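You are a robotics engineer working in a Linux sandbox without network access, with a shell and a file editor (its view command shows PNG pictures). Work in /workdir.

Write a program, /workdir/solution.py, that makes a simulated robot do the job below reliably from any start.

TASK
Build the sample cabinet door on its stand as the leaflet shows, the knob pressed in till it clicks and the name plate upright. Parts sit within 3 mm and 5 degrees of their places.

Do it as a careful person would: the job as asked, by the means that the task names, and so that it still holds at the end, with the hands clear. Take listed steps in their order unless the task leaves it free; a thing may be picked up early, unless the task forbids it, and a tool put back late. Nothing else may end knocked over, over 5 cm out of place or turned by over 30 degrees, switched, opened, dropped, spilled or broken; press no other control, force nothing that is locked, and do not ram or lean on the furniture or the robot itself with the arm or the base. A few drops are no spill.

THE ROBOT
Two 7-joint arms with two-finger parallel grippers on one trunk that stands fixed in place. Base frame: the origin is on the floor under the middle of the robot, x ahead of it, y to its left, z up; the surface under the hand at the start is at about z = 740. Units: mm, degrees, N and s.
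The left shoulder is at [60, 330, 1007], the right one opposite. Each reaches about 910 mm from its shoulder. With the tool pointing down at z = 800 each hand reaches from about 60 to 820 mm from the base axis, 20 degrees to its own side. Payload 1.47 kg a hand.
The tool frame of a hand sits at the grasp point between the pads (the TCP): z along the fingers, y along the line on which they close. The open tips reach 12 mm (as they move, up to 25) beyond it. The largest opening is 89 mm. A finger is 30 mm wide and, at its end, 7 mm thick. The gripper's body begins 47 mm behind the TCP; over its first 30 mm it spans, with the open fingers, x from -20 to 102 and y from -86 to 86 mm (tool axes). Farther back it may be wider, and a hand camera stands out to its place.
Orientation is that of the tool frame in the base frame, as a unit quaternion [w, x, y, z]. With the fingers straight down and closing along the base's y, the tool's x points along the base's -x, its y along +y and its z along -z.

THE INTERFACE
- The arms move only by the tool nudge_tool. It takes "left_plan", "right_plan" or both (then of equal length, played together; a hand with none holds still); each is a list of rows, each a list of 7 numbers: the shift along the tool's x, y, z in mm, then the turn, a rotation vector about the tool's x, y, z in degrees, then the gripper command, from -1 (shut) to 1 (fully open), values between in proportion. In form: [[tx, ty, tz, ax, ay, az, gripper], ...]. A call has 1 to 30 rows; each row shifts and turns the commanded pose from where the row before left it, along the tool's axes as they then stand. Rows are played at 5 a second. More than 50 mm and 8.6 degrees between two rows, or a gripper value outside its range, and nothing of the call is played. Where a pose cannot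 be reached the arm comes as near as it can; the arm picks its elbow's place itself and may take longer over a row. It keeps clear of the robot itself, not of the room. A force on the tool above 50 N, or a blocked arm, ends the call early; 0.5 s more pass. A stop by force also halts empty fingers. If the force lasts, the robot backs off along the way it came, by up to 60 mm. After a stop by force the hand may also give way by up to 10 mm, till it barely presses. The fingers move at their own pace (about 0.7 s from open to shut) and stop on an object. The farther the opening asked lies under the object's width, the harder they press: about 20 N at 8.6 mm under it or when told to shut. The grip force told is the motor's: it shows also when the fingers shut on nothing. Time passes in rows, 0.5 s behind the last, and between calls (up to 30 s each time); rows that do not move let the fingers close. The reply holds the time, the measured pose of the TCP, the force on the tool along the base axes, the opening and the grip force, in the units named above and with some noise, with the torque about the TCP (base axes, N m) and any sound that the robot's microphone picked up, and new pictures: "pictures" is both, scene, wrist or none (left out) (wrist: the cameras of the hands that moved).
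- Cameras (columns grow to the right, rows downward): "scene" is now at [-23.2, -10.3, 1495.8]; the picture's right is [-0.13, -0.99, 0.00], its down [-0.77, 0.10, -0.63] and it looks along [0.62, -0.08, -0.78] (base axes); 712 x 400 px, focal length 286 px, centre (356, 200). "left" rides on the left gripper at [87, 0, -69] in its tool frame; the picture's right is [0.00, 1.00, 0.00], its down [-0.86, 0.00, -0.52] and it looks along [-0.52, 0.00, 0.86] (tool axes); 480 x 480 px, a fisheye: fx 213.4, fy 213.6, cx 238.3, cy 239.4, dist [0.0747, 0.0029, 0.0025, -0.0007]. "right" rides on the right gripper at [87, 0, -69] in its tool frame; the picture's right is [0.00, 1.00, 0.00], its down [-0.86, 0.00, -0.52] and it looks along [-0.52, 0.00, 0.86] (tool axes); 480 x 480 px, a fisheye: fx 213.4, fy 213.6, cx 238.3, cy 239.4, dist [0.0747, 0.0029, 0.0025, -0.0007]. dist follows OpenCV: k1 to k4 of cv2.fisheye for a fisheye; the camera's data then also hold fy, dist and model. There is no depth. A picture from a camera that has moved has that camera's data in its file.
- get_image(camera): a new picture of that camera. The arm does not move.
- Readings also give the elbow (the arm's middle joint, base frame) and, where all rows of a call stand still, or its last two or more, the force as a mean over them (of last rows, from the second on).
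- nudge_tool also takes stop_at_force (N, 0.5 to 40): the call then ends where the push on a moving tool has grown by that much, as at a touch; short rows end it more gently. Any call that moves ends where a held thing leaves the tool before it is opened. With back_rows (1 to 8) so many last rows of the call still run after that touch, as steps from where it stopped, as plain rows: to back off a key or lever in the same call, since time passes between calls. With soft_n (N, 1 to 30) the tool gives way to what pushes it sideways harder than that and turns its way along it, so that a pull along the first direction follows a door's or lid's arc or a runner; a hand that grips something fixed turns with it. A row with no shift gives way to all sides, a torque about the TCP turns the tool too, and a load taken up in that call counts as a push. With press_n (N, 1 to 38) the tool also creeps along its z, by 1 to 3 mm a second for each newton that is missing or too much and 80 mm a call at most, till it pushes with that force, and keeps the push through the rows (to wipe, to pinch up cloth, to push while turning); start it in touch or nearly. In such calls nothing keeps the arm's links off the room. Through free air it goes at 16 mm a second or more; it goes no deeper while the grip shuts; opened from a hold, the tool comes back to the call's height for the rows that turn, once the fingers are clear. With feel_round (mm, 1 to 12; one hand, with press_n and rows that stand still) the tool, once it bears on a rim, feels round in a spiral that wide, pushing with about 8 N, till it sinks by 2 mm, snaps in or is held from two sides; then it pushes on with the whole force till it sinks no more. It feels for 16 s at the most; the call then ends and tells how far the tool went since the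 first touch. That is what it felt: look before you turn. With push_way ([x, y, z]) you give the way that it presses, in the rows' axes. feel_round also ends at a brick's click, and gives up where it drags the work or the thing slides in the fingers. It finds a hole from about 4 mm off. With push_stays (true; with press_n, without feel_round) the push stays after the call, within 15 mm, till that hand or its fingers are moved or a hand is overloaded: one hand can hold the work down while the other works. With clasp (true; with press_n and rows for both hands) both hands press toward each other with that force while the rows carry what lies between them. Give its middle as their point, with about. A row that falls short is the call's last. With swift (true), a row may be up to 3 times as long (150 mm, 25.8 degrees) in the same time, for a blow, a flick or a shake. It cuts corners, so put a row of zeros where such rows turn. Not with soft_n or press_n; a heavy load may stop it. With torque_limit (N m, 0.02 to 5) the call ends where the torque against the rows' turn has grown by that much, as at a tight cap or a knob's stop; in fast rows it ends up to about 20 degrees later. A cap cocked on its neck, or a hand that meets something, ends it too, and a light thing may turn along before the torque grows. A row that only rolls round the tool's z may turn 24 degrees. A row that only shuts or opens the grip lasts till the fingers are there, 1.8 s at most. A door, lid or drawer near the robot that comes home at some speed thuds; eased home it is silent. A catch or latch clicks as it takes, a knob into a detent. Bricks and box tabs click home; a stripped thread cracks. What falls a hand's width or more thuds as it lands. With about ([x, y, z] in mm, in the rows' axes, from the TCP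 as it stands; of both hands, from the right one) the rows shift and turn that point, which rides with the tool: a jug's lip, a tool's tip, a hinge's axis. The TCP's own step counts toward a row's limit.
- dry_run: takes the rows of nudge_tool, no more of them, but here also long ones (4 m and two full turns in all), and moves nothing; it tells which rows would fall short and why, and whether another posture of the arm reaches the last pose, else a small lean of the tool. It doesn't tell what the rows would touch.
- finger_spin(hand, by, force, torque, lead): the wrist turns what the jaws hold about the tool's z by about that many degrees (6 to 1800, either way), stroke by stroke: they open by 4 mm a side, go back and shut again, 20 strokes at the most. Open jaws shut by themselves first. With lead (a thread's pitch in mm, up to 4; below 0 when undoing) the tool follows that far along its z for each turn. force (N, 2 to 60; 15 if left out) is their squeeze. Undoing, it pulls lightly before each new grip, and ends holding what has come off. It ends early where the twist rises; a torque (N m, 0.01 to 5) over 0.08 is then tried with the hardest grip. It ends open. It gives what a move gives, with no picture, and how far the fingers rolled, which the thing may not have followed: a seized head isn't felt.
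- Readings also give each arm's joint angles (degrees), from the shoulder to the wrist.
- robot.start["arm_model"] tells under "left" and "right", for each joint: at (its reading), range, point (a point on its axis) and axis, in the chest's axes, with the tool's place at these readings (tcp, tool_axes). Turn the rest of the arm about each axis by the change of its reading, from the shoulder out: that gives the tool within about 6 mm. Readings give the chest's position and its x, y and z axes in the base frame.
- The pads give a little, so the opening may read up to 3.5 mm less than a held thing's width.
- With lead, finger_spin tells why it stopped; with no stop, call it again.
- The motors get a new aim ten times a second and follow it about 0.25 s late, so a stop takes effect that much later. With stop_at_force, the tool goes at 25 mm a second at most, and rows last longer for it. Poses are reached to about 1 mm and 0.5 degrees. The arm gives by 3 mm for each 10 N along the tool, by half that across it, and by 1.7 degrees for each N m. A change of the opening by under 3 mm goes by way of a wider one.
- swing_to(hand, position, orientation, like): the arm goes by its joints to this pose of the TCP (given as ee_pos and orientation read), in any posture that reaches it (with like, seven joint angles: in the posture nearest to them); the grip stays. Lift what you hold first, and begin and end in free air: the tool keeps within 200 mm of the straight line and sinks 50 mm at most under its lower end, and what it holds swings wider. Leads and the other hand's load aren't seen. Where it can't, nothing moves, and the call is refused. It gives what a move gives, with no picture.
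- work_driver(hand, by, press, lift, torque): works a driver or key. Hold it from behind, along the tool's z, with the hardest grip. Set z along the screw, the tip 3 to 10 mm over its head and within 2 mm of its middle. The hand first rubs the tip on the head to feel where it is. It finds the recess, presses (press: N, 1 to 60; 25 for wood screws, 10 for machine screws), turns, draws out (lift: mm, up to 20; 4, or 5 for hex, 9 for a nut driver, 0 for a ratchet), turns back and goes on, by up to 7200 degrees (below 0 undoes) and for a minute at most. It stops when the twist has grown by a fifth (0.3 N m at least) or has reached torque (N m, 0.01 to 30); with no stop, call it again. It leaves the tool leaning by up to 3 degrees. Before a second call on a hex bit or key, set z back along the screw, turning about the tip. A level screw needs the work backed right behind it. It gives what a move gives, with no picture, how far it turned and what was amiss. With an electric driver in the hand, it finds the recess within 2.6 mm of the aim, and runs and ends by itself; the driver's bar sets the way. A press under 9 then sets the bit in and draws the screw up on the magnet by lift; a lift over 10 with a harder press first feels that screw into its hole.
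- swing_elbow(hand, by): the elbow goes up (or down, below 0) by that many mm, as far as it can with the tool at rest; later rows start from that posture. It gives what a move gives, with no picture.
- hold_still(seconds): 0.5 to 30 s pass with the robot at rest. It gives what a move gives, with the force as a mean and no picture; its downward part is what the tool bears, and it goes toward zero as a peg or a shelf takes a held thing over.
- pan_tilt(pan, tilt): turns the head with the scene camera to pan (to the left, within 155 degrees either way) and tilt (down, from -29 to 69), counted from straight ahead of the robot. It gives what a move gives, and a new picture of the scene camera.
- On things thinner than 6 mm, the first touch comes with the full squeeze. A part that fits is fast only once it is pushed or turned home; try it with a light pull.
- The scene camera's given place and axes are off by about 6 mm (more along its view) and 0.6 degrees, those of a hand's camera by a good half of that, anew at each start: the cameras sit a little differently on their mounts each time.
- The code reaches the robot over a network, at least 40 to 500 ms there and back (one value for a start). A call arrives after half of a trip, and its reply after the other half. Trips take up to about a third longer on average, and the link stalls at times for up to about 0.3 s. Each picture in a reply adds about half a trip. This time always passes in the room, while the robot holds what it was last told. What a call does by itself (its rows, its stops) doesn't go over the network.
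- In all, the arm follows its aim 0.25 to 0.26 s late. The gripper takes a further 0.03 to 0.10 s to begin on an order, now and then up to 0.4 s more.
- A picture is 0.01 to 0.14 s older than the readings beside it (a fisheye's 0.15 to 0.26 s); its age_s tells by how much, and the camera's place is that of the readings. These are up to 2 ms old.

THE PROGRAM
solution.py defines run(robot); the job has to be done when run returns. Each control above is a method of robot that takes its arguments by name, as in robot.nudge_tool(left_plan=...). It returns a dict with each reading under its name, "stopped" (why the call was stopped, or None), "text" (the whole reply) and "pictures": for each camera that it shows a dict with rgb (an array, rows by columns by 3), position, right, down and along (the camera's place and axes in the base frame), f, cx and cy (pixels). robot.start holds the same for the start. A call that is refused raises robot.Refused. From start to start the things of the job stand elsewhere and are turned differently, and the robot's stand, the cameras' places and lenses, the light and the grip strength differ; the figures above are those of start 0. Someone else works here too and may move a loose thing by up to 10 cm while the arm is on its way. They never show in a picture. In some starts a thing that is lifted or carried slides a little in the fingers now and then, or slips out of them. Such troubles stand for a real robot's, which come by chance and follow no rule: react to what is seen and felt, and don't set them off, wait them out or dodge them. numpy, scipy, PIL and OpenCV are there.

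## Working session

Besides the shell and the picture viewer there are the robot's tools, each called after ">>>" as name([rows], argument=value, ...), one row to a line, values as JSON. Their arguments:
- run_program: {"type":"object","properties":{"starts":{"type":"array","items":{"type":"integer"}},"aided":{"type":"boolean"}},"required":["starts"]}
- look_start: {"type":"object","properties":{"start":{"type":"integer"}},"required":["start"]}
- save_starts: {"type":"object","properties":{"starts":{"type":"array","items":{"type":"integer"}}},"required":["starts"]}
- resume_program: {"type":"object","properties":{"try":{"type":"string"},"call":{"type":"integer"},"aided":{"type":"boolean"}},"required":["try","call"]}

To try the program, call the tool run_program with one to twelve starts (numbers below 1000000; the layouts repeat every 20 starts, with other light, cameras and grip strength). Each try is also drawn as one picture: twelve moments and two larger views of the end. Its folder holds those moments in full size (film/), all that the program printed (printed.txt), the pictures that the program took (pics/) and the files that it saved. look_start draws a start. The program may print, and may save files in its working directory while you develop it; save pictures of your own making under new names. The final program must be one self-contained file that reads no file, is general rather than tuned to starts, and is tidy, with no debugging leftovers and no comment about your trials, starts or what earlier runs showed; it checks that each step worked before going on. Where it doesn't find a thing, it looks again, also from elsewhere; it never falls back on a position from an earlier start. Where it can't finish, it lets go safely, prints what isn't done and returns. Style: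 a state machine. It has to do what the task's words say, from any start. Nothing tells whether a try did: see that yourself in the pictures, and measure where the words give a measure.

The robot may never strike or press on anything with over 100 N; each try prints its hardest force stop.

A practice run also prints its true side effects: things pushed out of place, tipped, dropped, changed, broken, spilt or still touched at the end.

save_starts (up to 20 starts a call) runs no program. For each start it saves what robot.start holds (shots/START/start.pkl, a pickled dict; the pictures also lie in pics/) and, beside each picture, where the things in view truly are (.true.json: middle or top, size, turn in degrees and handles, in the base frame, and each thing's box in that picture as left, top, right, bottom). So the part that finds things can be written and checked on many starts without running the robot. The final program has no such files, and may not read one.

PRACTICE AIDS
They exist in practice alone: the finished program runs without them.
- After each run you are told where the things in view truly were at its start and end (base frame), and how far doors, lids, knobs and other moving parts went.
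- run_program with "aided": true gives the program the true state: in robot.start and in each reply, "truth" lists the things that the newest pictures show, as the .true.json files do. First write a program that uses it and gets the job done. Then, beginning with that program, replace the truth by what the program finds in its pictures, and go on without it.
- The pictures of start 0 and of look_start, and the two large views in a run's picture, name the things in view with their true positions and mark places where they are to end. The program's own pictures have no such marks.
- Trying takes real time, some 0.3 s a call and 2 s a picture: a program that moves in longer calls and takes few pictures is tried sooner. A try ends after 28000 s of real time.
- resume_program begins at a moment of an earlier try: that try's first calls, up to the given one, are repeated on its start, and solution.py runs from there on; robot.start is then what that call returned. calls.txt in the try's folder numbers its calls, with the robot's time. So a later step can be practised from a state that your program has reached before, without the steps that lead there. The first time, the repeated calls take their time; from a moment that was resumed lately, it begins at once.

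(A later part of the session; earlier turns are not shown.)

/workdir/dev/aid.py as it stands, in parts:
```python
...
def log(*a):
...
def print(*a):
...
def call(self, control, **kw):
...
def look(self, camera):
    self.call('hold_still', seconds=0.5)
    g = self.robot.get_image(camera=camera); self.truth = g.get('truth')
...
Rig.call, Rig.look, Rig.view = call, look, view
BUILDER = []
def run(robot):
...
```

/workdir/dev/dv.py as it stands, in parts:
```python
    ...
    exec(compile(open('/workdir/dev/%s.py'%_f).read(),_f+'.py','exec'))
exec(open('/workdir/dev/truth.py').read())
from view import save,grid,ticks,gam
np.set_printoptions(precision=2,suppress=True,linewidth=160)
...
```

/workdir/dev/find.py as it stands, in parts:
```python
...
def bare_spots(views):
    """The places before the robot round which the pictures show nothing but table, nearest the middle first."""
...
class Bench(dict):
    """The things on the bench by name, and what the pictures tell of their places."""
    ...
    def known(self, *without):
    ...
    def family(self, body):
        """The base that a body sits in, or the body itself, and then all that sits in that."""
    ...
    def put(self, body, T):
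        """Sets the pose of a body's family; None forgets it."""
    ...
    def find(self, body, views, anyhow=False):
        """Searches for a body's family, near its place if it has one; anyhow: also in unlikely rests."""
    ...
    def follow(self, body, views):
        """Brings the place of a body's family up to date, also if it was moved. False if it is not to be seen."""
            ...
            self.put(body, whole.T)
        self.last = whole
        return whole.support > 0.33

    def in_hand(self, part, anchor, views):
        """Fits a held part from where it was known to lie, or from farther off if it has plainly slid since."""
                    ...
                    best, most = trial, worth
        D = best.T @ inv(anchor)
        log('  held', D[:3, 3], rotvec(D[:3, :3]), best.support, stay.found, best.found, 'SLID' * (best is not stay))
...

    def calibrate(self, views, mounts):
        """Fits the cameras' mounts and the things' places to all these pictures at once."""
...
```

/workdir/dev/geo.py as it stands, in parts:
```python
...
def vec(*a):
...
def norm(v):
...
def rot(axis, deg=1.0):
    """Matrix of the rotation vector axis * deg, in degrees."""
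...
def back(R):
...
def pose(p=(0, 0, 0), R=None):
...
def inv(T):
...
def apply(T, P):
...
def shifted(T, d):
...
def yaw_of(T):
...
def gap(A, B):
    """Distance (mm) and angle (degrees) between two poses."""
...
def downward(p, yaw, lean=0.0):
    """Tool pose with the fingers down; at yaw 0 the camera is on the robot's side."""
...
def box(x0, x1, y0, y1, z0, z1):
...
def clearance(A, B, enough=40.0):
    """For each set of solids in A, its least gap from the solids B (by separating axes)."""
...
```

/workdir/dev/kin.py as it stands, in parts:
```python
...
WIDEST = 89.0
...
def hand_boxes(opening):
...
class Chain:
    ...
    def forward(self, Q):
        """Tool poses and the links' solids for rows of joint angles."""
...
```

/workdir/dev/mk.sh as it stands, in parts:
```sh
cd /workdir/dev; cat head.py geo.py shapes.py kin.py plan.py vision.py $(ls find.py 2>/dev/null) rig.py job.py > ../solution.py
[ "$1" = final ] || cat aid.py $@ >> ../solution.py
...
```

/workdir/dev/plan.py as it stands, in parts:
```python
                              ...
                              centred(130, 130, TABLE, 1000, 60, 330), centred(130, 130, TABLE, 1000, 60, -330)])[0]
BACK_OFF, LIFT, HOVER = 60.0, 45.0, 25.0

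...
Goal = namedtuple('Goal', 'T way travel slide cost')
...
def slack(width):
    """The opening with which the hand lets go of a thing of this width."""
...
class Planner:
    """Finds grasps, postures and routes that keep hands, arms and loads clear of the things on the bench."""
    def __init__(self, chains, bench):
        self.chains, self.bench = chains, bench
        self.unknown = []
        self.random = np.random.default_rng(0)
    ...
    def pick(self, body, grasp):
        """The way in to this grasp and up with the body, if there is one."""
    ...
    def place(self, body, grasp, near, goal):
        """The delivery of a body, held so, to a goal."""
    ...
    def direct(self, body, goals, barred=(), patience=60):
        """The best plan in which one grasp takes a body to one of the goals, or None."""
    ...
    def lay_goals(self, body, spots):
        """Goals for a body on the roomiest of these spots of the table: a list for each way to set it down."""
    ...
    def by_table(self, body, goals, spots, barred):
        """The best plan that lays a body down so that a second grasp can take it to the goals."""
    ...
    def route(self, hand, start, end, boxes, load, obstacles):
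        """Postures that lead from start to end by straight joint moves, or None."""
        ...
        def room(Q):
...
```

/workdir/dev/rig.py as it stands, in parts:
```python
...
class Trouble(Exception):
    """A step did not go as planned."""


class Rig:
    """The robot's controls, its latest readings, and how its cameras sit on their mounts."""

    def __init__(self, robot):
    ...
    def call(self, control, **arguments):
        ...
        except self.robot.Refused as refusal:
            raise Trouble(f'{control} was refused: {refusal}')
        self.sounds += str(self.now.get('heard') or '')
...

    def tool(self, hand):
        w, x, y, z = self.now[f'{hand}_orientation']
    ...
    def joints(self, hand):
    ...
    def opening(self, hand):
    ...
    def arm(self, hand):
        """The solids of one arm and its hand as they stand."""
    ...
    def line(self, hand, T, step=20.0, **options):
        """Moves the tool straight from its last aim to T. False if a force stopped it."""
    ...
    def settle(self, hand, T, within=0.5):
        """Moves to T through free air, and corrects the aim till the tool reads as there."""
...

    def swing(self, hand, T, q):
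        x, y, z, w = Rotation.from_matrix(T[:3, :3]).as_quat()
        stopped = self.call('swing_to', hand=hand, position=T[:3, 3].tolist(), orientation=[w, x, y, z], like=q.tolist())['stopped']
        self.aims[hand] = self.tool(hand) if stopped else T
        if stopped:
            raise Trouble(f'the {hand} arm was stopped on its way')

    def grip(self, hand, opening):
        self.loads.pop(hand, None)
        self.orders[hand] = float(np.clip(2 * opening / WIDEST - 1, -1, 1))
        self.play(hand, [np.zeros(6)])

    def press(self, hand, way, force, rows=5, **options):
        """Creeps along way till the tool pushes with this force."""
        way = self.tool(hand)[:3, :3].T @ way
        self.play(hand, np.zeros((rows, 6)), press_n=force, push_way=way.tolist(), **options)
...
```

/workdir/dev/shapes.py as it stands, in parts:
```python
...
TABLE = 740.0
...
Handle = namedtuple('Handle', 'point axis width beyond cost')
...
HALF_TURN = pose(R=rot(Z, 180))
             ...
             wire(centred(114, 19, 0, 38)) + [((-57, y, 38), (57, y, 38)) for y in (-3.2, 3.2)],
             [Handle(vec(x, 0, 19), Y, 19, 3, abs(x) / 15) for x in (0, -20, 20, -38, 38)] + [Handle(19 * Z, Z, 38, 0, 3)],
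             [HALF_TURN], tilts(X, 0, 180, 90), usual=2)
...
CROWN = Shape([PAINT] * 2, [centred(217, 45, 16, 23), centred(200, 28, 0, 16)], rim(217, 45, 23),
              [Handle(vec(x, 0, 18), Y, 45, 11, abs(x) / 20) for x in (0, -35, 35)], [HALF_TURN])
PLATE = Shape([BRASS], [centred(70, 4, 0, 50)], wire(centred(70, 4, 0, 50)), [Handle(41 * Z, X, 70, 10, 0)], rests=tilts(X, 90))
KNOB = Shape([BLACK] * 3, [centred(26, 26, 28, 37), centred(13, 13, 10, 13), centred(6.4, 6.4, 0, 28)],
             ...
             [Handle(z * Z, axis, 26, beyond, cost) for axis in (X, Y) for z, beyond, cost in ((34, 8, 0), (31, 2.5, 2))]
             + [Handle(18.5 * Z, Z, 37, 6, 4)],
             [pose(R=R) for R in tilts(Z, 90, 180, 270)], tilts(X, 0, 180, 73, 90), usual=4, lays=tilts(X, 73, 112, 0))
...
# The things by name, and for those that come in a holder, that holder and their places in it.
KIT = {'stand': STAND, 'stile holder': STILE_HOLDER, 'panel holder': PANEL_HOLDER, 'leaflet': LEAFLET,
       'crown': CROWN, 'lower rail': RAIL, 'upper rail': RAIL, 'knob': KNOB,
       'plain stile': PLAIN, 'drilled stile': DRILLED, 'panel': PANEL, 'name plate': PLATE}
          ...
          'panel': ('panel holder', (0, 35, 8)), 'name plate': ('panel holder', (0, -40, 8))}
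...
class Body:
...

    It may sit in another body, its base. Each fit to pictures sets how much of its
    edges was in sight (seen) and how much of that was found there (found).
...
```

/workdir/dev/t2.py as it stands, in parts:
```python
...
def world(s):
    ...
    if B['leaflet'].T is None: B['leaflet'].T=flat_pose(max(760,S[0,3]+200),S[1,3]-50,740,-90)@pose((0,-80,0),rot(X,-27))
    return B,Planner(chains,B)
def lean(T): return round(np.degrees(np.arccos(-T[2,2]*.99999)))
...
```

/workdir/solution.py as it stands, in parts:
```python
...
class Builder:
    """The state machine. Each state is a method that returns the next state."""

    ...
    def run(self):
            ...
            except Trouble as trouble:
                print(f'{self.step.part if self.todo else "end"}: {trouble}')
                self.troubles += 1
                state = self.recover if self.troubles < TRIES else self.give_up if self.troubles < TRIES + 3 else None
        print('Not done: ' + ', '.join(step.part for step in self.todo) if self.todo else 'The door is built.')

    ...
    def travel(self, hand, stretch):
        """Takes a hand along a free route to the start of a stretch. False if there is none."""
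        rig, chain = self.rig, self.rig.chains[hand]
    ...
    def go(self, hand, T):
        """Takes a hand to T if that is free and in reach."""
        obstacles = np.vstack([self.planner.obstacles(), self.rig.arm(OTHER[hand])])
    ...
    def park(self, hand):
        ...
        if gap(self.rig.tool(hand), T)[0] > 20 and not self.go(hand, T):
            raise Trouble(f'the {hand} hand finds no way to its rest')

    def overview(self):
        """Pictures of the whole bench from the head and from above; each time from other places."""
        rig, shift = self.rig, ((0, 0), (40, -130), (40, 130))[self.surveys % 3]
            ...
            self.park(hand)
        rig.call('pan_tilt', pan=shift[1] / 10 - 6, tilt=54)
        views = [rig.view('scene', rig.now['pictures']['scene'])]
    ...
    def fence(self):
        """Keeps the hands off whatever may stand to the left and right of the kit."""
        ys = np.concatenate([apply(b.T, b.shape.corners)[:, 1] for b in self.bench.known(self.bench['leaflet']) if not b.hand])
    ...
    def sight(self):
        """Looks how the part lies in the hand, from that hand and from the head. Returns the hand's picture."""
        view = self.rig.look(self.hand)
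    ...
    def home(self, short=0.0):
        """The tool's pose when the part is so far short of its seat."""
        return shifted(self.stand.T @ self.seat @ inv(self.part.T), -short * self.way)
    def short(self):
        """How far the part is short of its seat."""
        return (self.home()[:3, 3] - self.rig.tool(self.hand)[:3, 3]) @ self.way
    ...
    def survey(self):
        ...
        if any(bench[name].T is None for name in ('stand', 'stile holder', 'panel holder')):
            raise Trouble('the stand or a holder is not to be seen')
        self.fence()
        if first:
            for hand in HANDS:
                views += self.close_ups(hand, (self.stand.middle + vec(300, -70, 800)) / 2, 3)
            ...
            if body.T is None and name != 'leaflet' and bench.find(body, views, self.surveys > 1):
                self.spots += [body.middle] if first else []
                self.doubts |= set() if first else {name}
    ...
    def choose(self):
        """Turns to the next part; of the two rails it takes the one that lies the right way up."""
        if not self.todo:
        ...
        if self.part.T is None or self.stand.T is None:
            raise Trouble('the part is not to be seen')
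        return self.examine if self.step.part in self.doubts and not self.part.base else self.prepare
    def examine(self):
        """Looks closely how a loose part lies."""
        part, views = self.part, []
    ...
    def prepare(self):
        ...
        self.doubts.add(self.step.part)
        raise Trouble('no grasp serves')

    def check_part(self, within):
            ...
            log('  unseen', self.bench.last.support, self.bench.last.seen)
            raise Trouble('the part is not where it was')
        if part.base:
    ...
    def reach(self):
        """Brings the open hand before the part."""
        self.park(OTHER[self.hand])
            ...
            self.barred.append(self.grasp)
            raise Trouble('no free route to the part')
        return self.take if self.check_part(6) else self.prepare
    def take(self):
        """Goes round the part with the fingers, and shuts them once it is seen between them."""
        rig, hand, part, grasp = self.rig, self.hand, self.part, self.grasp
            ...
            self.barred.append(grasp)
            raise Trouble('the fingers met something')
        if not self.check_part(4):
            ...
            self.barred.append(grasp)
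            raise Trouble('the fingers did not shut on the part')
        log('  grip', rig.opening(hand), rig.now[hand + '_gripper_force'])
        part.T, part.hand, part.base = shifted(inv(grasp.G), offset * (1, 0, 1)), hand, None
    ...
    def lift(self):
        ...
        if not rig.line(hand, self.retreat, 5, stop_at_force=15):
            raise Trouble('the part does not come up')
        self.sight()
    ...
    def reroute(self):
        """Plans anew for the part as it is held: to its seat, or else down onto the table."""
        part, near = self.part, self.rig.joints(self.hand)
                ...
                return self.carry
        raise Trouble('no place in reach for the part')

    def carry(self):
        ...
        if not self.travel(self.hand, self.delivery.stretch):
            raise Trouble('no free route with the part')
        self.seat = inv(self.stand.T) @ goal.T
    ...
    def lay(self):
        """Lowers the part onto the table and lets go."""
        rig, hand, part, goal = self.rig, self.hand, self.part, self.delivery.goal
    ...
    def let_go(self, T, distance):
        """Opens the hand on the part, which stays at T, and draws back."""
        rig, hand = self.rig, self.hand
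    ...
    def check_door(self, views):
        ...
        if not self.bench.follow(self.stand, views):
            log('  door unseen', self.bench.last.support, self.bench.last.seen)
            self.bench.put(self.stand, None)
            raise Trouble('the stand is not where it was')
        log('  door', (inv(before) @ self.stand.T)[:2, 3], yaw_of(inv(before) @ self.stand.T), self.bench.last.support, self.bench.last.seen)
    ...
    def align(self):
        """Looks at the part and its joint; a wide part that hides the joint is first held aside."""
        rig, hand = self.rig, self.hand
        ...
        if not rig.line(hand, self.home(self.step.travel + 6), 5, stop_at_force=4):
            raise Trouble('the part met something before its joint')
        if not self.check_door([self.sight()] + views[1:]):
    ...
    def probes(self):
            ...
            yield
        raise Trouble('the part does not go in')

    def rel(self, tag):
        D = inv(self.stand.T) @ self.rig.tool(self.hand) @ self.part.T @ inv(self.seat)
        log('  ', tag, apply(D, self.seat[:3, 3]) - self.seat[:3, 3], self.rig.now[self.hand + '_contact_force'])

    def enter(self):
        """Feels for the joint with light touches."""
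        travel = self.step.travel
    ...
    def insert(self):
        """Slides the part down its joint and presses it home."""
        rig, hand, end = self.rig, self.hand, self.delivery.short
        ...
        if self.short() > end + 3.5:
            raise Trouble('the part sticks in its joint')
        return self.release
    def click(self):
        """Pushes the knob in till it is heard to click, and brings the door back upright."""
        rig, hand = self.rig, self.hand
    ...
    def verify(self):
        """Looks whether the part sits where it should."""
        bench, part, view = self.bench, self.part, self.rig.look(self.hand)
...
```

View /workdir/runs/022_start14/pics/000_left.png

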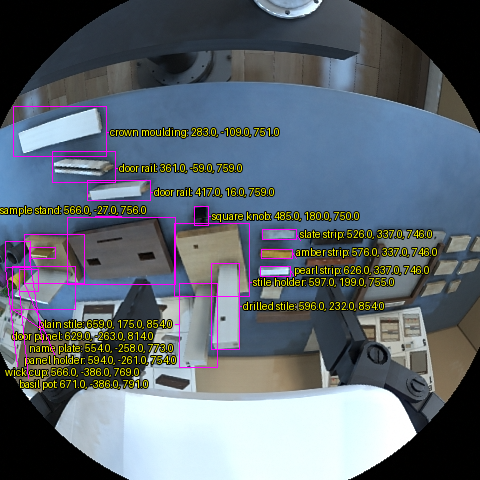

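```bash
cd /workdir/dev; python3 - <<'E'
def sub(f,a,b,n=1):
    s=open(f).read(); assert s.count(a)>=1,(f,a); open(f,'w').write(s.replace(a,b) if n==0 else s.replace(a,b,n))
sub('shapes.py',"             + [Handle(18.5 * Z, Z, 37, 6, 4)],","             + [Handle(33 * Z + out * np.cross(axis, Z), axis, 26, 3, 3) for axis in (X, Y) for out in (-9, 9)],")
sub('shapes.py',"[Handle(vec(x, 0, 19), Y, 19, 3, abs(x) / 15) for x in (0, -20, 20, -38, 38)] + [Handle(19 * Z, Z, 38, 0, 3)],",
 "[Handle(vec(x, 0, z), Y, 19, 3, abs(x) / 15 + 4 * (z != 19)) for x in (0, -20, 20, -38, 38) for z in (19, 7, 31)]\n             + [Handle(19 * Z, Z, 38, 0, 3)],")
sub('shapes.py',"[Handle(vec(x, 0, 18), Y, 45, 11, abs(x) / 20) for x in (0, -35, 35)], [HALF_TURN])","[Handle(vec(x, 0, 18), Y, 45, beyond, abs(x) / 20 + cost) for x in (0, -35, 35) for beyond, cost in ((11, 0), (3, 3))],\n              [HALF_TURN])")
E
(timeout 560 python3 t2.py 14 1 2 3 4 5 7 8 > /tmp/a.txt 2>&1 &  timeout 560 python3 t2.py 12 9 11 13 15 18 19 > /tmp/b.txt 2>&1; wait); cat /tmp/a.txt /tmp/b.txt | sed 's/plain.*| lower/lower/; s/| panel.*| knob/| knob/'
```

```text
14 lower r19 8.8 l15/15 s91 | knob via[l26 17.0 l2/2 up0.3] l26 9.1 l2/15(32s) | name  r70 4.8 l15/15
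1 lower r19 10.0 l15/15 s91 | knob r26 8.9 l60/30(20s) | name  r70 8.1 l15/15
2 lower r19 8.2 l15/15 s91(9s) | knob l26 12.2 l30/60 | name  r70 5.0 l15/15
3 lower r19 8.1 l15/15 s91(9s) | knob r26 11.9 l30/60(8s) | name  r70 5.1 l15/15
4 lower r19 9.6 l15/15 s91(12s) | knob r26 10.0 l30/60(12s) | name  r70 4.7 l15/15
5 lower r19 8.4 l0/0 s107(9s) | knob l26 14.8 l45/90(24s) | name  r70 7.9 l15/15
7 lower l19 11.1 l15/15 s91(10s) | knob l26 16.4 l60/90(64s) | name  r70 9.9 l15/15
8 lower r19 8.5 l15/15 s91 | knob r26 18.1 l0/90(28s) | name  r70 5.4 l15/15
12 lower r19 7.6 l15/15 s91(8s) | knob via[l26 35.7 l0/68 s3 up-0.4] l26 13.9 l22/90(56s) | name  r70 6.8 l15/15
9 lower r19 9.0 l0/0 s107(10s) | knob via[r26 27.4 l0/0 up1.0] via[r26 22.4 l30/43 s7 up0.3] r26 10.8 l2/15(141s) | name  r70 9.7 l15/15
11 lower r19 9.9 l0/0 s107(12s) | knob r26 9.6 l2/15(10s) | name  r70 4.5 l15/15
13 lower r19 8.4 l0/0 s107(8s) | knob r26 13.7 l30/60(14s) | name  r70 6.2 l15/15
15 lower r19 9.6 l15/15 s91(12s) | knob l26 6.6 l30/60 | name  r70 10.3 l15/15
18 lower r19 14.1 l0/0 s95(18s) | knob r26 16.5 l60/30(35s) | name  r70 6.2 l15/15
19 lower r19 7.3 l15/15 s91(10s) | knob l26 11.0 l2/15(8s) | name  r70 7.3 l15/15
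```

```bash
cd /workdir/dev; python3 - <<'E'
def sub(f,a,b,n=1):
    s=open(f).read(); assert s.count(a)>=1,(f,a); open(f,'w').write(s.replace(a,b) if n==0 else s.replace(a,b,n))
s=open('rig.py').read()
a=s.index("    def swing"); b=s.index("    def grip")
s=s[:a]+'''    def swing(self, hand, T, q):
        """Goes by the joints to T in the posture q; where that is refused, by short straight moves along that way."""
        x, y, z, w = Rotation.from_matrix(T[:3, :3]).as_quat()
        try:
            free = not self.call('swing_to', hand=hand, position=T[:3, 3].tolist(), orientation=[w, x, y, z], like=q.tolist())['stopped']
            self.aims[hand] = T
        except Refusal:
            log('  REFUSED', self.joints(hand), q, self.joints('left'), self.joints('right'))
            way = self.chains[hand].forward(np.linspace(self.joints(hand), q, 5))[0]
            free = all(self.line(hand, stop) for stop in (*way[1:-1], T))
        if not free or max(gap(self.tool(hand), T)) > 10:
            self.aims[hand] = self.tool(hand)
            raise Trouble(f'the {hand} arm was stopped on its way')

'''+s[b:]
s=s.replace('''    """A step did not go as planned."""
''','''    """A step did not go as planned."""


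class Refusal(Trouble):
    """The robot did not take an order."""
''').replace("raise Trouble(f'{control} was refused","raise Refusal(f'{control} was refused")
open('rig.py','w').write(s)
sub('find.py',"        self.last = whole\n","        self.last = whole  #dev\n")
sub('find.py',"    def calibrate(",'''    def sits(self, part, base, seat, views):
        """Whether the pictures show a part in this seat of a base. If so, it joins that family."""
        whole, trial, middle = self.whole(base), Body(part.shape, base.T @ seat), pose(part.shape.middle)
        jobs = [(whole, views, table_moves(whole, 2, 1)), (trial, views, moves(trial.T, (2, 2, 2), (1, 1, 1), trial.middle))]
        fit(jobs, self.known(part, *self.family(base)), (4, 3, 2))
        distance, angle = gap(whole.T @ seat @ middle, trial.T @ middle)
        log('   sits', distance, angle, trial.support, trial.seen)
        if trial.support > 0.45 and distance < 4.5 and angle < 5:
            part.T, part.base, part.seat = base.T @ seat, base, seat
        return part.base is base

    def calibrate(''')
E
cat > job.py <<'E'
# ---------------------------------------------------------------- the job

SIDE = {'left': 1, 'right': -1}
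OTHER = {'left': 'right', 'right': 'left'}
TRIES = 9  # troubles with one part before the job is given up
AWKWARD = 16.0  # the cost of a plan above which it is worth laying the part down another way


class Builder:
    """The state machine. Each state is a method that returns the next state."""

    def __init__(self, robot):
        self.rig, self.bench = Rig(robot), Bench()
        self.planner = Planner(self.rig.chains, self.bench)
        self.stand, self.todo = self.bench['stand'], list(STEPS)
        self.early = [step for step in STEPS if step.part not in PACKED]  # loose parts that may need moving first
        self.spots = []  # free places on the table
        self.doubts = {'knob'}  # parts that need a close look
        self.lost = None  # a body that is no longer where the bench has it
        self.barred = []  # grasps that have failed
        self.hand, self.grasp, self.pick, self.delivery = HANDS[0], None, None, None
        self.seat = None  # where the held part is going, in the stand's frame
        self.anchor = None  # how it was last known to lie in the hand
        self.parted = None  # where it left the hand
        self.retreat = None  # the tool's way out of what it is in
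        self.troubles, self.surveys = 0, 0

    def run(self):
        state = self.survey
        while state:
            try:
                state = state()
            except Trouble as trouble:
                print(f'{self.step.part if self.todo else "end"}: {trouble}')
                self.troubles += 1
                state = self.recover if self.troubles < 2 * TRIES else None
        print('Not done: ' + ', '.join(step.part for step in self.todo) if self.todo else 'The door is built.')

    @property
    def step(self):
        return (self.early or self.todo)[0]

    @property
    def part(self):
        return self.bench[self.step.part]

    @property
    def way(self):
        return self.stand.T[:3, :3] @ self.step.way

    def goals(self):
        step = self.step
        return [Goal(self.stand.T @ step.seat @ turn, self.way, step.travel, step.slide, 0) for turn in self.part.shape.turns]

    def home(self, short=0.0):
        """The tool's pose when the part is so far short of its seat."""
        return shifted(self.stand.T @ self.seat @ inv(self.part.T), -short * self.way)

    def short(self):
        """How far the part is short of its seat."""
        return (self.home()[:3, 3] - self.rig.tool(self.hand)[:3, 3]) @ self.way

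    # ---- moving and looking

    def travel(self, hand, stretch):
        """Takes a hand along a free route to the start of a stretch. False if there is none."""
        rig, chain = self.rig, self.rig.chains[hand]
        load = next((b for b in self.bench.values() if b.hand == hand), None)
        obstacles = np.vstack([self.planner.obstacles(), grown(rig.arm(OTHER[hand]), 10)])
        path = self.planner.route(hand, rig.joints(hand), stretch.q, hand_boxes(rig.opening(hand)), load, obstacles)
        if path is None:
            return False
        self.retreat = None
        stops = [q for a, b in zip(path, path[1:]) for q in np.linspace(a, b, int((np.abs(a - b) / STRIDE).max()) + 2)[1:]]
        for q, T in zip(stops, [*chain.forward(stops)[0][:-1], stretch.T]):
            rig.swing(hand, T, q)
        return True

    def go(self, hand, T):
        """Takes a hand to T if that is free and in reach."""
        obstacles = np.vstack([self.planner.obstacles(), self.rig.arm(OTHER[hand])])
        free = clearance(solids(T, hand_boxes(self.rig.opening(hand))), obstacles)[0] > 25
        stretch = free and self.planner.stretch(hand, [T], obstacles, self.rig.joints(hand))
        return bool(stretch) and self.travel(hand, stretch)

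    def park(self, hand):
        T = downward((230, 430 * SIDE[hand], 1100), 60 * SIDE[hand])
        if gap(self.rig.tool(hand), T)[0] > 20 and not self.go(hand, T):
            raise Trouble(f'the {hand} hand finds no way to its rest')

    def overview(self):
        """Pictures of the whole bench from the head and from above; each time from other places."""
        rig, shift = self.rig, ((0, 0), (40, -130), (40, 130))[self.surveys % 3]
        rig.call('pan_tilt', pan=shift[1] / 10 - 6, tilt=54)
        views = [rig.view('scene', rig.now['pictures']['scene'])]
        for hand in (h for h in HANDS if h not in rig.loads):
            rig.grip(hand, WIDEST)
            for x, y, yaw, lean in ((400, 220, 0, 0), (500, 20, 90, -10), (480, 200, 190, -10)):
                if self.go(hand, downward((x + shift[0], SIDE[hand] * y + shift[1] - 70, 1050), SIDE[hand] * yaw, lean)):
                    views.append(rig.look(hand))
            self.park(hand)
        return views

    def close_ups(self, point, count, hands=None):
        """Pictures of a point from the nearer hand, turned differently for each and as near as there is room."""
        views = []
        for hand in hands or sorted(HANDS, key=lambda h: -SIDE[h] * point[1]):
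            if not views:
                self.park(OTHER[hand])
                self.rig.grip(hand, WIDEST)
            for yaw in () if views else (10, 100, 190, 280):
                for height in (110, 150, 200, 280):
                    T = downward(point + height * Z, SIDE[hand] * yaw)
                    if len(views) < count and self.go(hand, shifted(T, -30 * T[:3, 0])):
                        views.append(self.rig.look(hand))
                        break
        return views

    def fence(self):
        """Keeps the hands off whatever may stand to the left and right of the kit."""
        ys = np.concatenate([apply(b.T, b.shape.corners)[:, 1] for b in self.bench.known(self.bench['leaflet']) if not b.hand])
        self.planner.unknown = [box(200, 1100, *span, TABLE, TABLE + 105) for span in ((ys.max() + 60, 1200), (-1200, ys.min() - 60))]

    def sight(self):
        """Looks how the part lies in the hand, from that hand and from the head. Returns the hand's picture."""
        view = self.rig.look(self.hand)
        if self.bench.in_hand(self.part, self.anchor, [view, self.rig.look('scene')]):
            self.anchor = self.part.T
        return view

    # ---- states: finding

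    def survey(self):
        """Looks over the bench for all that is not known."""
        bench, mounts, first = self.bench, list(self.rig.mounts.values()), not self.spots
        for hand in HANDS:
            self.park(hand)
        if self.lost:
            bench.put(self.lost, None)
        self.lost, self.planner.unknown = None, [UNSEEN]
        views = self.overview()
        self.surveys += 1
        for name in ('stand', 'stile holder', 'panel holder', 'leaflet'):
            if bench[name].T is None and bench.find(bench[name], views) and first:
                bench.calibrate(views, mounts)
        if any(bench[name].T is None for name in ('stand', 'stile holder', 'panel holder')):
            raise Trouble('the stand or a holder is not to be seen')
        self.fence()
        if first:
            for hand in HANDS:
                views += self.close_ups((self.stand.middle + vec(300, -70, 800)) / 2, 3, [hand])
            bench.calibrate(views, mounts)
            self.spots = bare_spots(views)
        for name, body in bench.items():
            if body.T is None and name != 'leaflet' and bench.find(body, views, self.surveys > 1):
                self.spots += [body.middle[:2]] if first and body.middle[0] < self.stand.middle[0] else []
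                self.doubts |= set() if first else {name}
        if first:
            bench.calibrate(views, mounts)
        self.fence()
        log('survey', *[k for k, b in bench.items() if b.T is None], *mounts)
        return self.choose

    def choose(self):
        """Turns to the next part; of the two rails it takes the one that lies the right way up."""
        if self.todo and self.part.base is self.stand:
            self.todo.pop(0)
            self.troubles, self.barred = 0, []
        if not self.todo or self.troubles >= TRIES:
            return self.give_up
        bench, (lower, upper) = self.bench, (self.bench['lower rail'], self.bench['upper rail'])
        if not lower.base and not lower.hand and (lower.T is None or upper.T is not None and lower.T[2, 2] < upper.T[2, 2] - 0.5):
            bench['lower rail'], bench['upper rail'] = upper, lower
        if self.part.T is None:
            raise Trouble('the part is not to be seen')
        if self.part.hand:
            return self.reroute
        if self.step.part in self.doubts and not self.part.base:
            return self.examine
        return self.foresee if self.early else self.prepare

    def examine(self):
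        """Looks closely how a loose part lies."""
        views = self.close_ups(self.part.middle, 2)
        self.doubts.discard(self.step.part)
        if views and not self.bench.find(self.part, views, True):
            self.lost = self.part
            raise Trouble('the part is not where it seemed to be')
        return self.choose

    def seek(self):
        """Looks for a part that has left the hand: in the seat or holder below that place, else all over the bench."""
        bench, step = self.bench, self.step
        seats = [(self.stand, step.seat)] if step.part != 'knob' or self.rig.clicked() else []
        if step.part in PACKED:
            seats.append((bench[PACKED[step.part][0]], pose(PACKED[step.part][1])))
        for base, seat in seats if self.parted is not None else ():
            point = apply(base.T @ seat, self.part.shape.middle)
            if norm((point - self.parted)[:2]) < 40 and bench.sits(self.part, base, seat, self.close_ups(point, 2)):
                return self.choose
        return self.survey

    # ---- states: fetching

    def foresee(self):
        """Tries a loose part's step on the model. If the door would be in the way by then, the part is moved now."""
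        done = [(self.bench[step.part], self.bench[step.part].T, step.seat) for step in STEPS[:STEPS.index(self.step)]]
        for body, _, seat in done:
            body.T = self.stand.T @ seat
        plan = self.planner.direct(self.part, self.goals(), patience=20)
        for body, T, _ in done:
            body.T = T
        log('foresee', self.step.part, plan and plan.cost)
        return self.go_on if plan and plan.cost < AWKWARD else self.prepare

    def go_on(self):
        """Leaves the loose part where it is till its turn comes."""
        self.early.pop(0)
        self.troubles, self.barred = 0, []
        return self.choose

    def prepare(self):
        """Plans the grasp; if no one grasp serves well, the part is first laid down another way."""
        planner, part, fences = self.planner, self.part, self.planner.unknown
        for planner.unknown in (fences, []):
            plan = None if self.early else planner.direct(part, self.goals(), self.barred)
            if not plan or plan.cost > AWKWARD:
                detour = planner.by_table(part, self.goals(), self.spots, self.barred)
                plan = detour if detour and (not plan or detour.cost < plan.cost) else plan
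            if plan:
                _, self.grasp, self.pick, self.delivery = plan
                self.hand = self.grasp.hand
                log('==', self.step.part, self.hand, self.grasp.width, plan.cost, 'lean', np.degrees(np.arccos(-0.99999 * vec((part.T @ self.grasp.G)[2, 2], (self.delivery.goal.T @ self.grasp.G)[2, 2]))), self.delivery.short, self.delivery.goal.travel, 'fence', len(planner.unknown), 't', self.rig.now['time'])
                return self.reach
            if self.early:
                return self.go_on
        self.fence()
        self.doubts.add(self.step.part)
        raise Trouble('no grasp serves')

    def check_part(self, within):
        """Looks at the part, which has to be within so many mm and degrees of where it was."""
        part, before = self.part, self.part.T
        view = self.rig.look(self.hand)
        if not self.bench.follow(part, [view]):
            log('  unseen', self.bench.last.support, self.bench.last.seen)
            raise Trouble('the part is not where it was')
        if part.base:
            fit([(part, [view], moves(part.T, (1, 1, 0), (0.5, 0.5, 1)))], self.bench.known(), (4, 2))
        log('  seen', *gap(before @ self.grasp.G, part.T @ self.grasp.G), self.bench.last.support, self.bench.last.seen)
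        if max(gap(before @ self.grasp.G, part.T @ self.grasp.G)) > within:
            raise Trouble('the part has been moved')

    def reach(self):
        """Brings the open hand before the part."""
        self.park(OTHER[self.hand])
        self.rig.grip(self.hand, self.pick.opening)
        if not self.travel(self.hand, self.pick.stretch):
            self.barred.append(self.grasp)
            raise Trouble('no free route to the part')
        self.retreat = self.rig.aims[self.hand]
        self.check_part(6)
        return self.take

    def take(self):
        """Goes round the part with the fingers, and shuts them once it is seen between them."""
        rig, hand, part, grasp = self.rig, self.hand, self.part, self.grasp
        T = part.T @ grasp.G
        self.retreat = shifted(T, -BACK_OFF * T[:3, 2])
        rig.line(hand, self.retreat)
        if not rig.line(hand, T, 5, stop_at_force=5):
            self.barred.append(grasp)
            raise Trouble('the fingers met something')
        self.check_part(4)
        rig.settle(hand, part.T @ grasp.G, 0.9)
        offset = (inv(rig.tool(hand)) @ part.T - inv(grasp.G))[:3, 3]
        rig.grip(hand, 0)
        log('  grip', rig.opening(hand), rig.now[hand + '_gripper_force'])
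        if abs(rig.opening(hand) - grasp.width + 1) > 3:
            self.barred.append(grasp)
            raise Trouble('the fingers did not shut on the part')
        part.T, part.hand, part.base = shifted(inv(grasp.G), offset * (1, 0, 1)), hand, None
        rig.loads[hand], rig.sounds, self.anchor = grasp.width, '', part.T
        return self.lift

    def lift(self):
        """Draws the part up, clear of its holder and its neighbours."""
        rig, hand = self.rig, self.hand
        self.retreat = shifted(rig.aims[hand], LIFT * Z)
        if not rig.line(hand, self.retreat, 5, stop_at_force=15):
            raise Trouble('the part does not come up')
        self.sight()
        return self.carry

    def reroute(self):
        """Plans anew for the part as it is held: to its seat, or else down onto the table."""
        part, near = self.part, self.rig.joints(self.hand)
        self.grasp = self.grasp._replace(G=inv(part.T))
        seats = [] if self.early or self.troubles >= TRIES or self.stand.T is None else self.goals()
        for goals in (seats, sum(self.planner.lay_goals(part, self.spots), [])):
            found = [d for d in (self.planner.place(part, self.grasp, near, goal) for goal in goals) if d]
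            if found:
                self.delivery = min(found, key=lambda d: d.cost)
                return self.carry
        raise Trouble('no place in reach for the part')

    def carry(self):
        """Takes the part to its joint, or to its place on the table."""
        self.park(OTHER[self.hand])
        if not self.travel(self.hand, self.delivery.stretch):
            raise Trouble('no free route with the part')
        self.retreat = self.rig.aims[self.hand]
        return self.align if self.delivery.goal.travel else self.lay

    def lay(self):
        """Lowers the part onto the table and lets go."""
        rig, hand, part, goal = self.rig, self.hand, self.part, self.delivery.goal
        self.sight()
        rig.line(hand, shifted(goal.T @ inv(part.T), 15 * Z))
        rig.shift(hand, (self.delivery.short - 16) * Z, 1.5, stop_at_force=3)
        self.let_go(goal.T, BACK_OFF)
        self.doubts.add(self.step.part)
        self.troubles, self.barred = self.troubles + 1, []
        return self.go_on if self.early else self.choose

    def let_go(self, T, distance):
        """Opens the hand on the part, which stays at T, and draws back."""
        rig, hand = self.rig, self.hand
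        self.part.T, self.part.hand = T, None
        self.retreat = shifted(rig.aims[hand], -distance * rig.aims[hand][:3, 2])
        rig.grip(hand, slack(self.grasp.width))
        rig.line(hand, self.retreat, 10)

    # ---- states: joining

    def check_door(self, views):
        """Brings the stand's place up to date; it has to be about where it was."""
        before = self.stand.T
        if not self.bench.follow(self.stand, views):
            log('  door unseen', self.bench.last.support, self.bench.last.seen)
            self.lost = self.stand
            raise Trouble('the stand is not where it was')
        log('  door', (inv(before) @ self.stand.T)[:2, 3], yaw_of(inv(before) @ self.stand.T), self.bench.last.support, self.bench.last.seen)
        if max(gap(before, self.stand.T)) > 6:
            raise Trouble('the stand has been moved')

    def align(self):
        """Looks at the part and its joint; a wide part that hides the joint is first held aside."""
        rig, hand = self.rig, self.hand
        self.seat = inv(self.stand.T) @ self.delivery.goal.T
        views = [self.sight()]
        if self.part.shape is CROWN:
            across = self.stand.T[:3, 1]
            rig.shift(hand, -100 * across * np.sign(across @ self.stand.middle))
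            views.append(rig.look(hand))
            rig.line(hand, self.retreat)
        self.check_door(views)
        self.retreat = self.home(self.step.travel + HOVER)
        rig.line(hand, self.retreat)
        if not rig.line(hand, self.home(self.step.travel + 6), 5, stop_at_force=4):
            raise Trouble('the part met something before its joint')
        self.check_door([self.sight()] + views[1:])
        return self.click if self.part.shape is KNOB else self.enter

    def probes(self):
        """Sets the part just before its joint, each time farther out on a spiral, with a new look now and then."""
        rig, hand, step = self.rig, self.hand, self.step
        pitch = (0.55, 0.8, 0.45, 1.1)[self.troubles % 4]
        for k in range(20):
            if k:
                rig.shift(hand, -self.way * (step.travel + 3 - self.short()))
            if k % 6 == 1:
                self.sight()
            aside = rot(step.way, 137.5 * k + 50 * self.troubles) @ X * pitch * np.sqrt(max(0, k - 1))
            rig.settle(hand, shifted(self.home(step.travel + 3), self.stand.T[:3, :3] @ aside))
            rel(self, 'aligned')
            yield
        raise Trouble('the part does not go in')

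    def enter(self):
        """Feels for the joint with light touches."""
        travel = self.step.travel
        for _ in self.probes():
            self.rig.shift(self.hand, self.way * (3 + min(10, travel)), 1.5, stop_at_force=3)
            rel(self, 'entered')
            if self.short() < travel - min(5, travel / 2):
                return self.insert

    def insert(self):
        """Slides the part down its joint and presses it home."""
        rig, hand, end = self.rig, self.hand, self.delivery.short
        while self.short() > end + 1:
            before = self.short()
            rig.shift(hand, self.way * min(80, before - end), 4, stop_at_force=6)
            rel(self, 'on')
            if self.short() > before - 2:
                break
        if not end:
            rig.press(hand, self.way, 12)
            rel(self, 'pressed')
            rig.shift(hand, -3.5 * self.way)
        if self.short() > end + (3.5 if end else 5):
            raise Trouble('the part sticks in its joint')
        return self.release

    def click(self):
        """Pushes the knob in till it is heard to click, and brings the door back upright."""
        rig, hand = self.rig, self.hand
        for _ in self.probes():
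            for force in (2.5, 4, 6):
                rig.shift(hand, self.way * (self.short() + 11), 0.8, stop_at_force=force)
                rig.call('hold_still', seconds=0.5)
                rel(self, 'pushed')
                if rig.clicked():
                    rig.shift(hand, self.way * self.short(), 2)
                    return self.release
                if self.short() > 1.8:
                    break

    def release(self):
        """Lets go of the part in its joint."""
        depth = self.step.travel - self.delivery.short
        self.let_go(self.stand.T @ self.seat, BACK_OFF + max(0, depth - 60))
        return self.verify

    def verify(self):
        """Looks whether the part sits where it should."""
        part = self.part
        if not self.bench.sits(part, self.stand, self.seat, [self.rig.look(self.hand)]):
            self.parted, part.T = part.middle, None
            raise Trouble('the part is not seen in its seat')
        return self.choose

    # ---- states: trouble and the end

    def recover(self):
        """Takes the hand out of whatever it is in, and goes on from what is known. An empty hand opens first."""
        rig, hand, near = self.rig, self.hand, self.retreat is not None
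        if self.todo and self.part.hand and hand not in rig.loads:
            self.parted = apply(rig.tool(hand), self.part.middle)
            self.part.hand, self.part.T = None, None
        if near:
            if hand not in rig.loads:
                rig.grip(hand, self.pick.opening)
            rig.line(hand, self.retreat, 5, stop_at_force=20)
            self.retreat = None
        if not self.todo or self.troubles >= TRIES:
            return self.give_up
        if self.lost or self.planner.unknown == [UNSEEN]:
            return self.survey
        if self.part.T is None:
            return self.seek
        if not self.part.hand:
            views = self.close_ups(self.part.middle, 2)
            if not views or not self.bench.follow(self.part, views):
                self.lost = self.part
                return self.survey
        return self.choose

    def give_up(self):
        """Puts down what a hand still holds, and takes both hands out of the way."""
        if self.todo and self.part.hand:
            return self.reroute
        if self.early and self.spots:
            return self.go_on
        for hand in HANDS:
            self.park(hand)


def run(robot):
    Builder(robot).run()
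E
python3 - <<'E'
def sub(f,a,b,n=1):
    s=open(f).read(); assert s.count(a)>=1,(f,a); open(f,'w').write(s.replace(a,b) if n==0 else s.replace(a,b,n))
sub('job.py',"if self.lost or self.planner.unknown == [UNSEEN]:","if self.lost or not self.surveyed:")
sub('job.py',"self.lost, self.planner.unknown = None, [UNSEEN]","self.lost, self.surveyed, self.planner.unknown = None, False, [UNSEEN]")
sub('job.py',"        self.fence()\n        log('survey'","        self.fence()\n        self.surveyed = True\n        log('survey'")
sub('job.py',"self.troubles, self.surveys = 0, 0","self.troubles, self.surveys, self.surveyed = 0, 0, False")
sub('job.py',"if self.early and self.spots:","if self.early and self.surveyed:")
sub('plan.py',"BACK_OFF, LIFT, HOVER = 60.0, 45.0, 25.0","# The space that things may fill before the bench has been seen.\nUNSEEN = box(150, 1100, -900, 900, TABLE, TABLE + 250)\nBACK_OFF, LIFT, HOVER = 60.0, 45.0, 25.0\nSTRIDE = vec(45, 45, 45, 45, 45, 45, 100)  # the most that each joint turns in one swing")
sub('plan.py',"self.unknown = []","self.unknown = [UNSEEN]")
sub('rig.py',"    def tool(self, hand):","    def clicked(self):\n        return 'snap' in self.sounds or 'click' in self.sounds\n\n    def tool(self, hand):")
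sub('aid.py',"BUILDER = []","""def rel(self, tag):
    D = inv(self.stand.T) @ self.rig.tool(self.hand) @ self.part.T @ inv(self.seat)
    log('  ', tag, apply(D, self.seat[:3, 3]) - self.seat[:3, 3], self.rig.now[self.hand + '_contact_force'])
BUILDER = []""")
sub('dv.py',"exec(open('/workdir/dev/truth.py').read())","exec(open('/workdir/dev/truth.py').read())\ndef log(*a): print(*[np.round(x, 1 if isinstance(x, np.ndarray) else 2) if isinstance(x, (np.ndarray, float)) else x for x in a])")
sub('t2.py',"return B,Planner(chains,B)","P=Planner(chains,B); P.unknown=[]\n    return B,P")
E
cat > mk.sh <<'E'
cd /workdir/dev; cat head.py geo.py shapes.py kin.py plan.py vision.py find.py rig.py job.py > ../solution.py
if [ "$1" = final ]; then sed -i -E '/^ *(log|rel)\(/d; /#dev$/d' ../solution.py; else cat aid.py $@ >> ../solution.py; fi
python3 -m py_compile ../solution.py
E
sed -i "s/        D = best.T @ inv(anchor)$/        D = best.T @ inv(anchor)  #dev/" find.py; sh mk.sh final; python3 -m pyflakes ../solution.py 2>&1 | head; sh mk.sh
```

```text
python3.13: No module named pyflakes
```

```bash
cd /workdir/dev; python3 - <<'E'
def sub(f,a,b,n=1):
    s=open(f).read(); assert s.count(a)>=1,(f,a); open(f,'w').write(s.replace(a,b) if n==0 else s.replace(a,b,n))
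sub('job.py',"if self.short() > end + (3.5 if end else 5):","if self.short() > end + 3:")
sub('job.py',"if not lower.base and not lower.hand and (lower.T is None or upper.T is not None and lower.T[2, 2] < upper.T[2, 2] - 0.5):","if all(b.T is not None and not b.base and not b.hand for b in (lower, upper)) and lower.T[2, 2] < upper.T[2, 2] - 0.5:")
sub('job.py',"if first and body.middle[0] < self.stand.middle[0] else []","if first else []")
E
sh mk.sh
```

```text
(no output)
```

>>> run_program(starts=[26,32,34,20], aided=true)

```text
start 26: the program ran to its end; ended at 837 s after 478 calls; force stops 0; side effects: none; picture: runs/023_start26/film.png
truly, at the start (base frame, mm): 
truly, at the end (base frame, mm): sample stand middle [531.0, -37.0, 756.0], turned -94.0 degrees; plain stile middle [546.0, 39.0, 856.0], turned -94.0 degrees; drilled stile middle [535.0, -113.0, 856.0], turned -94.0 degrees; door rail middle [541.0, -37.0, 791.0], turned 86.0 degrees; door rail middle [540.0, -37.0, 943.0], turned -94.0 degrees; door panel middle [541.0, -37.0, 867.0], turned -94.0 degrees; crown moulding middle [540.0, -38.0, 964.0], turned -94.0 degrees; name plate middle [489.0, -33.0, 775.0], turned -94.0 degrees; square knob middle [517.0, -117.0, 917.0], turned -94.0 degrees
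The door is built.

start 32: the program ran to its end; ended at 1238 s after 588 calls; force stops 0; side effects: none; picture: runs/023_start32/film.png
truly, at the start (base frame, mm): sample stand middle [517.0, -122.0, 756.0], turned 97.0 degrees; plain stile middle [586.0, 60.0, 854.0], turned -89.0 degrees; drilled stile middle [532.0, 125.0, 854.0], turned -89.0 degrees; door rail middle [349.0, -259.0, 759.0], turned -55.0 degrees; door rail middle [368.0, -73.0, 759.0], turned -83.0 degrees; door panel middle [579.0, -359.0, 814.0], turned -98.0 degrees; crown moulding middle [251.0, -55.0, 751.0], turned 93.0 degrees; name plate middle [505.0, -349.0, 773.0], turned -98.0 degrees; square knob middle [687.0, 132.0, 758.0], turned -77.0 degrees; slate strip middle [476.0, 237.0, 746.0], turned -87.0 degrees; amber strip middle [526.0, 237.0, 746.0], turned -94.0 degrees; stile holder middle [528.0, 92.0, 755.0], turned -89.0 degrees; panel holder middle [544.0, -354.0, 754.0], turned -98.0 degrees; pearl strip middle [576.0, 237.0, 746.0], turned -88.0 degrees; black strip middle [491.0, 377.0, 746.0], turned -88.0 degrees; square stone tile middle [641.0, 237.0, 746.0], turned -96.0 degrees
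truly, at the end (base frame, mm): sample stand middle [517.0, -122.0, 756.0], turned 97.0 degrees; plain stile middle [517.0, -199.0, 856.0], turned 97.0 degrees; drilled stile middle [497.0, -48.0, 856.0], turned 98.0 degrees; door rail middle [507.0, -123.0, 791.0], turned -83.0 degrees; door rail middle [507.0, -123.0, 943.0], turned -83.0 degrees; door panel middle [507.0, -124.0, 867.0], turned -83.0 degrees; crown moulding middle [507.0, -122.0, 965.0], turned 97.0 degrees; name plate middle [505.0, -349.0, 773.0], turned -98.0 degrees; square knob middle [638.0, 86.0, 758.0], turned -76.0 degrees; wick cup middle [516.0, -486.0, 769.0], turned -90.0 degrees; black strip middle [491.0, 377.0, 746.0], turned -88.0 degrees
knob: the part is not where it was
knob: the part is not where it seemed to be
knob: the part is not where it seemed to be
knob: the part is not where it was
knob: the part is not where it was
knob: the part is not where it was
knob: the part is not where it was
knob: the part is not where it was
knob: the part is not where it was
Not done: knob, name plate

start 34: the program ran to its end; ended at 1505 s after 1043 calls; force stops 0; side effects: none; picture: runs/023_start34/film.png
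truly, at the start (base frame, mm): sample stand middle [566.0, -27.0, 756.0], turned -82.0 degrees; plain stile middle [659.0, 175.0, 854.0], turned -81.0 degrees; drilled stile middle [596.0, 232.0, 854.0], turned -81.0 degrees; door rail middle [361.0, -59.0, 759.0], turned -100.0 degrees; door rail middle [417.0, 16.0, 759.0], turned -89.0 degrees; door panel middle [629.0, -263.0, 814.0], turned -94.0 degrees; crown moulding middle [283.0, -109.0, 751.0], turned -89.0 degrees; name plate middle [554.0, -258.0, 773.0], turned -94.0 degrees; square knob middle [485.0, 180.0, 750.0], turned -169.0 degrees; stile holder middle [597.0, 199.0, 755.0], turned -81.0 degrees; slate strip middle [526.0, 337.0, 746.0], turned -87.0 degrees; panel holder middle [594.0, -261.0, 754.0], turned -94.0 degrees; amber strip middle [576.0, 337.0, 746.0], turned -94.0 degrees; pearl strip middle [626.0, 337.0, 746.0], turned -88.0 degrees; wick cup middle [566.0, -386.0, 769.0], turned -90.0 degrees; square stone tile middle [691.0, 337.0, 746.0], turned -96.0 degrees
truly, at the end (base frame, mm): sample stand middle [566.0, -27.0, 756.0], turned -82.0 degrees; plain stile middle [565.0, 50.0, 856.0], turned -82.0 degrees; drilled stile middle [586.0, -101.0, 856.0], turned -83.0 degrees; door rail middle [576.0, -25.0, 791.0], turned -82.0 degrees; door rail middle [576.0, -25.0, 943.0], turned -82.0 degrees; door panel middle [576.0, -25.0, 867.0], turned -82.0 degrees; crown moulding middle [576.0, -26.0, 965.0], turned -82.0 degrees; name plate middle [554.0, -258.0, 773.0], turned -94.0 degrees; square knob middle [334.0, 158.0, 750.0], turned 179.0 degrees
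knob: the part is not where it was
knob: the part is not where it was
knob: the part is not where it was
knob: the part is not where it was
knob: the part is not where it was
knob: the part does not go in
knob: the part does not go in
knob: the part does not go in
Not done: knob, name plate

start 20: the program ran to its end; ended at 871 s after 493 calls; force stops 0; side effects: none; picture: runs/023_start20/film.png
truly, at the start (base frame, mm): sample stand middle [575.0, -127.0, 756.0], turned -87.0 degrees; plain stile middle [635.0, 47.0, 854.0], turned -94.0 degrees; drilled stile middle [587.0, 117.0, 854.0], turned -94.0 degrees; door rail middle [469.0, -364.0, 759.0], turned 89.0 degrees; door rail middle [444.0, -54.0, 759.0], turned -96.0 degrees; door panel middle [651.0, -362.0, 814.0], turned -88.0 degrees; crown moulding middle [371.0, -55.0, 751.0], turned 96.0 degrees; name plate middle [576.0, -365.0, 773.0], turned -88.0 degrees; square knob middle [698.0, 2.0, 758.0], turned 64.0 degrees; stile holder middle [579.0, 84.0, 755.0], turned -94.0 degrees; slate strip middle [576.0, 237.0, 746.0], turned -87.0 degrees; amber strip middle [626.0, 237.0, 746.0], turned -94.0 degrees; pearl strip middle [676.0, 237.0, 746.0], turned -88.0 degrees; black strip middle [591.0, 377.0, 746.0], turned -88.0 degrees; panel holder middle [616.0, -363.0, 754.0], turned -88.0 degrees; copper strip middle [651.0, 377.0, 746.0], turned -89.0 degrees
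truly, at the end (base frame, mm): sample stand middle [575.0, -127.0, 756.0], turned -87.0 degrees; plain stile middle [581.0, -50.0, 856.0], turned -87.0 degrees; drilled stile middle [588.0, -202.0, 856.0], turned -87.0 degrees; door rail middle [584.0, -126.0, 791.0], turned 92.0 degrees; door rail middle [584.0, -126.0, 943.0], turned -88.0 degrees; door panel middle [585.0, -127.0, 867.0], turned -88.0 degrees; crown moulding middle [584.0, -126.0, 964.0], turned 93.0 degrees; name plate middle [532.0, -129.0, 775.0], turned -87.0 degrees; square knob middle [571.0, -208.0, 917.0], turned -87.0 degrees
lower rail: the right hand lost its load
The door is built.
```

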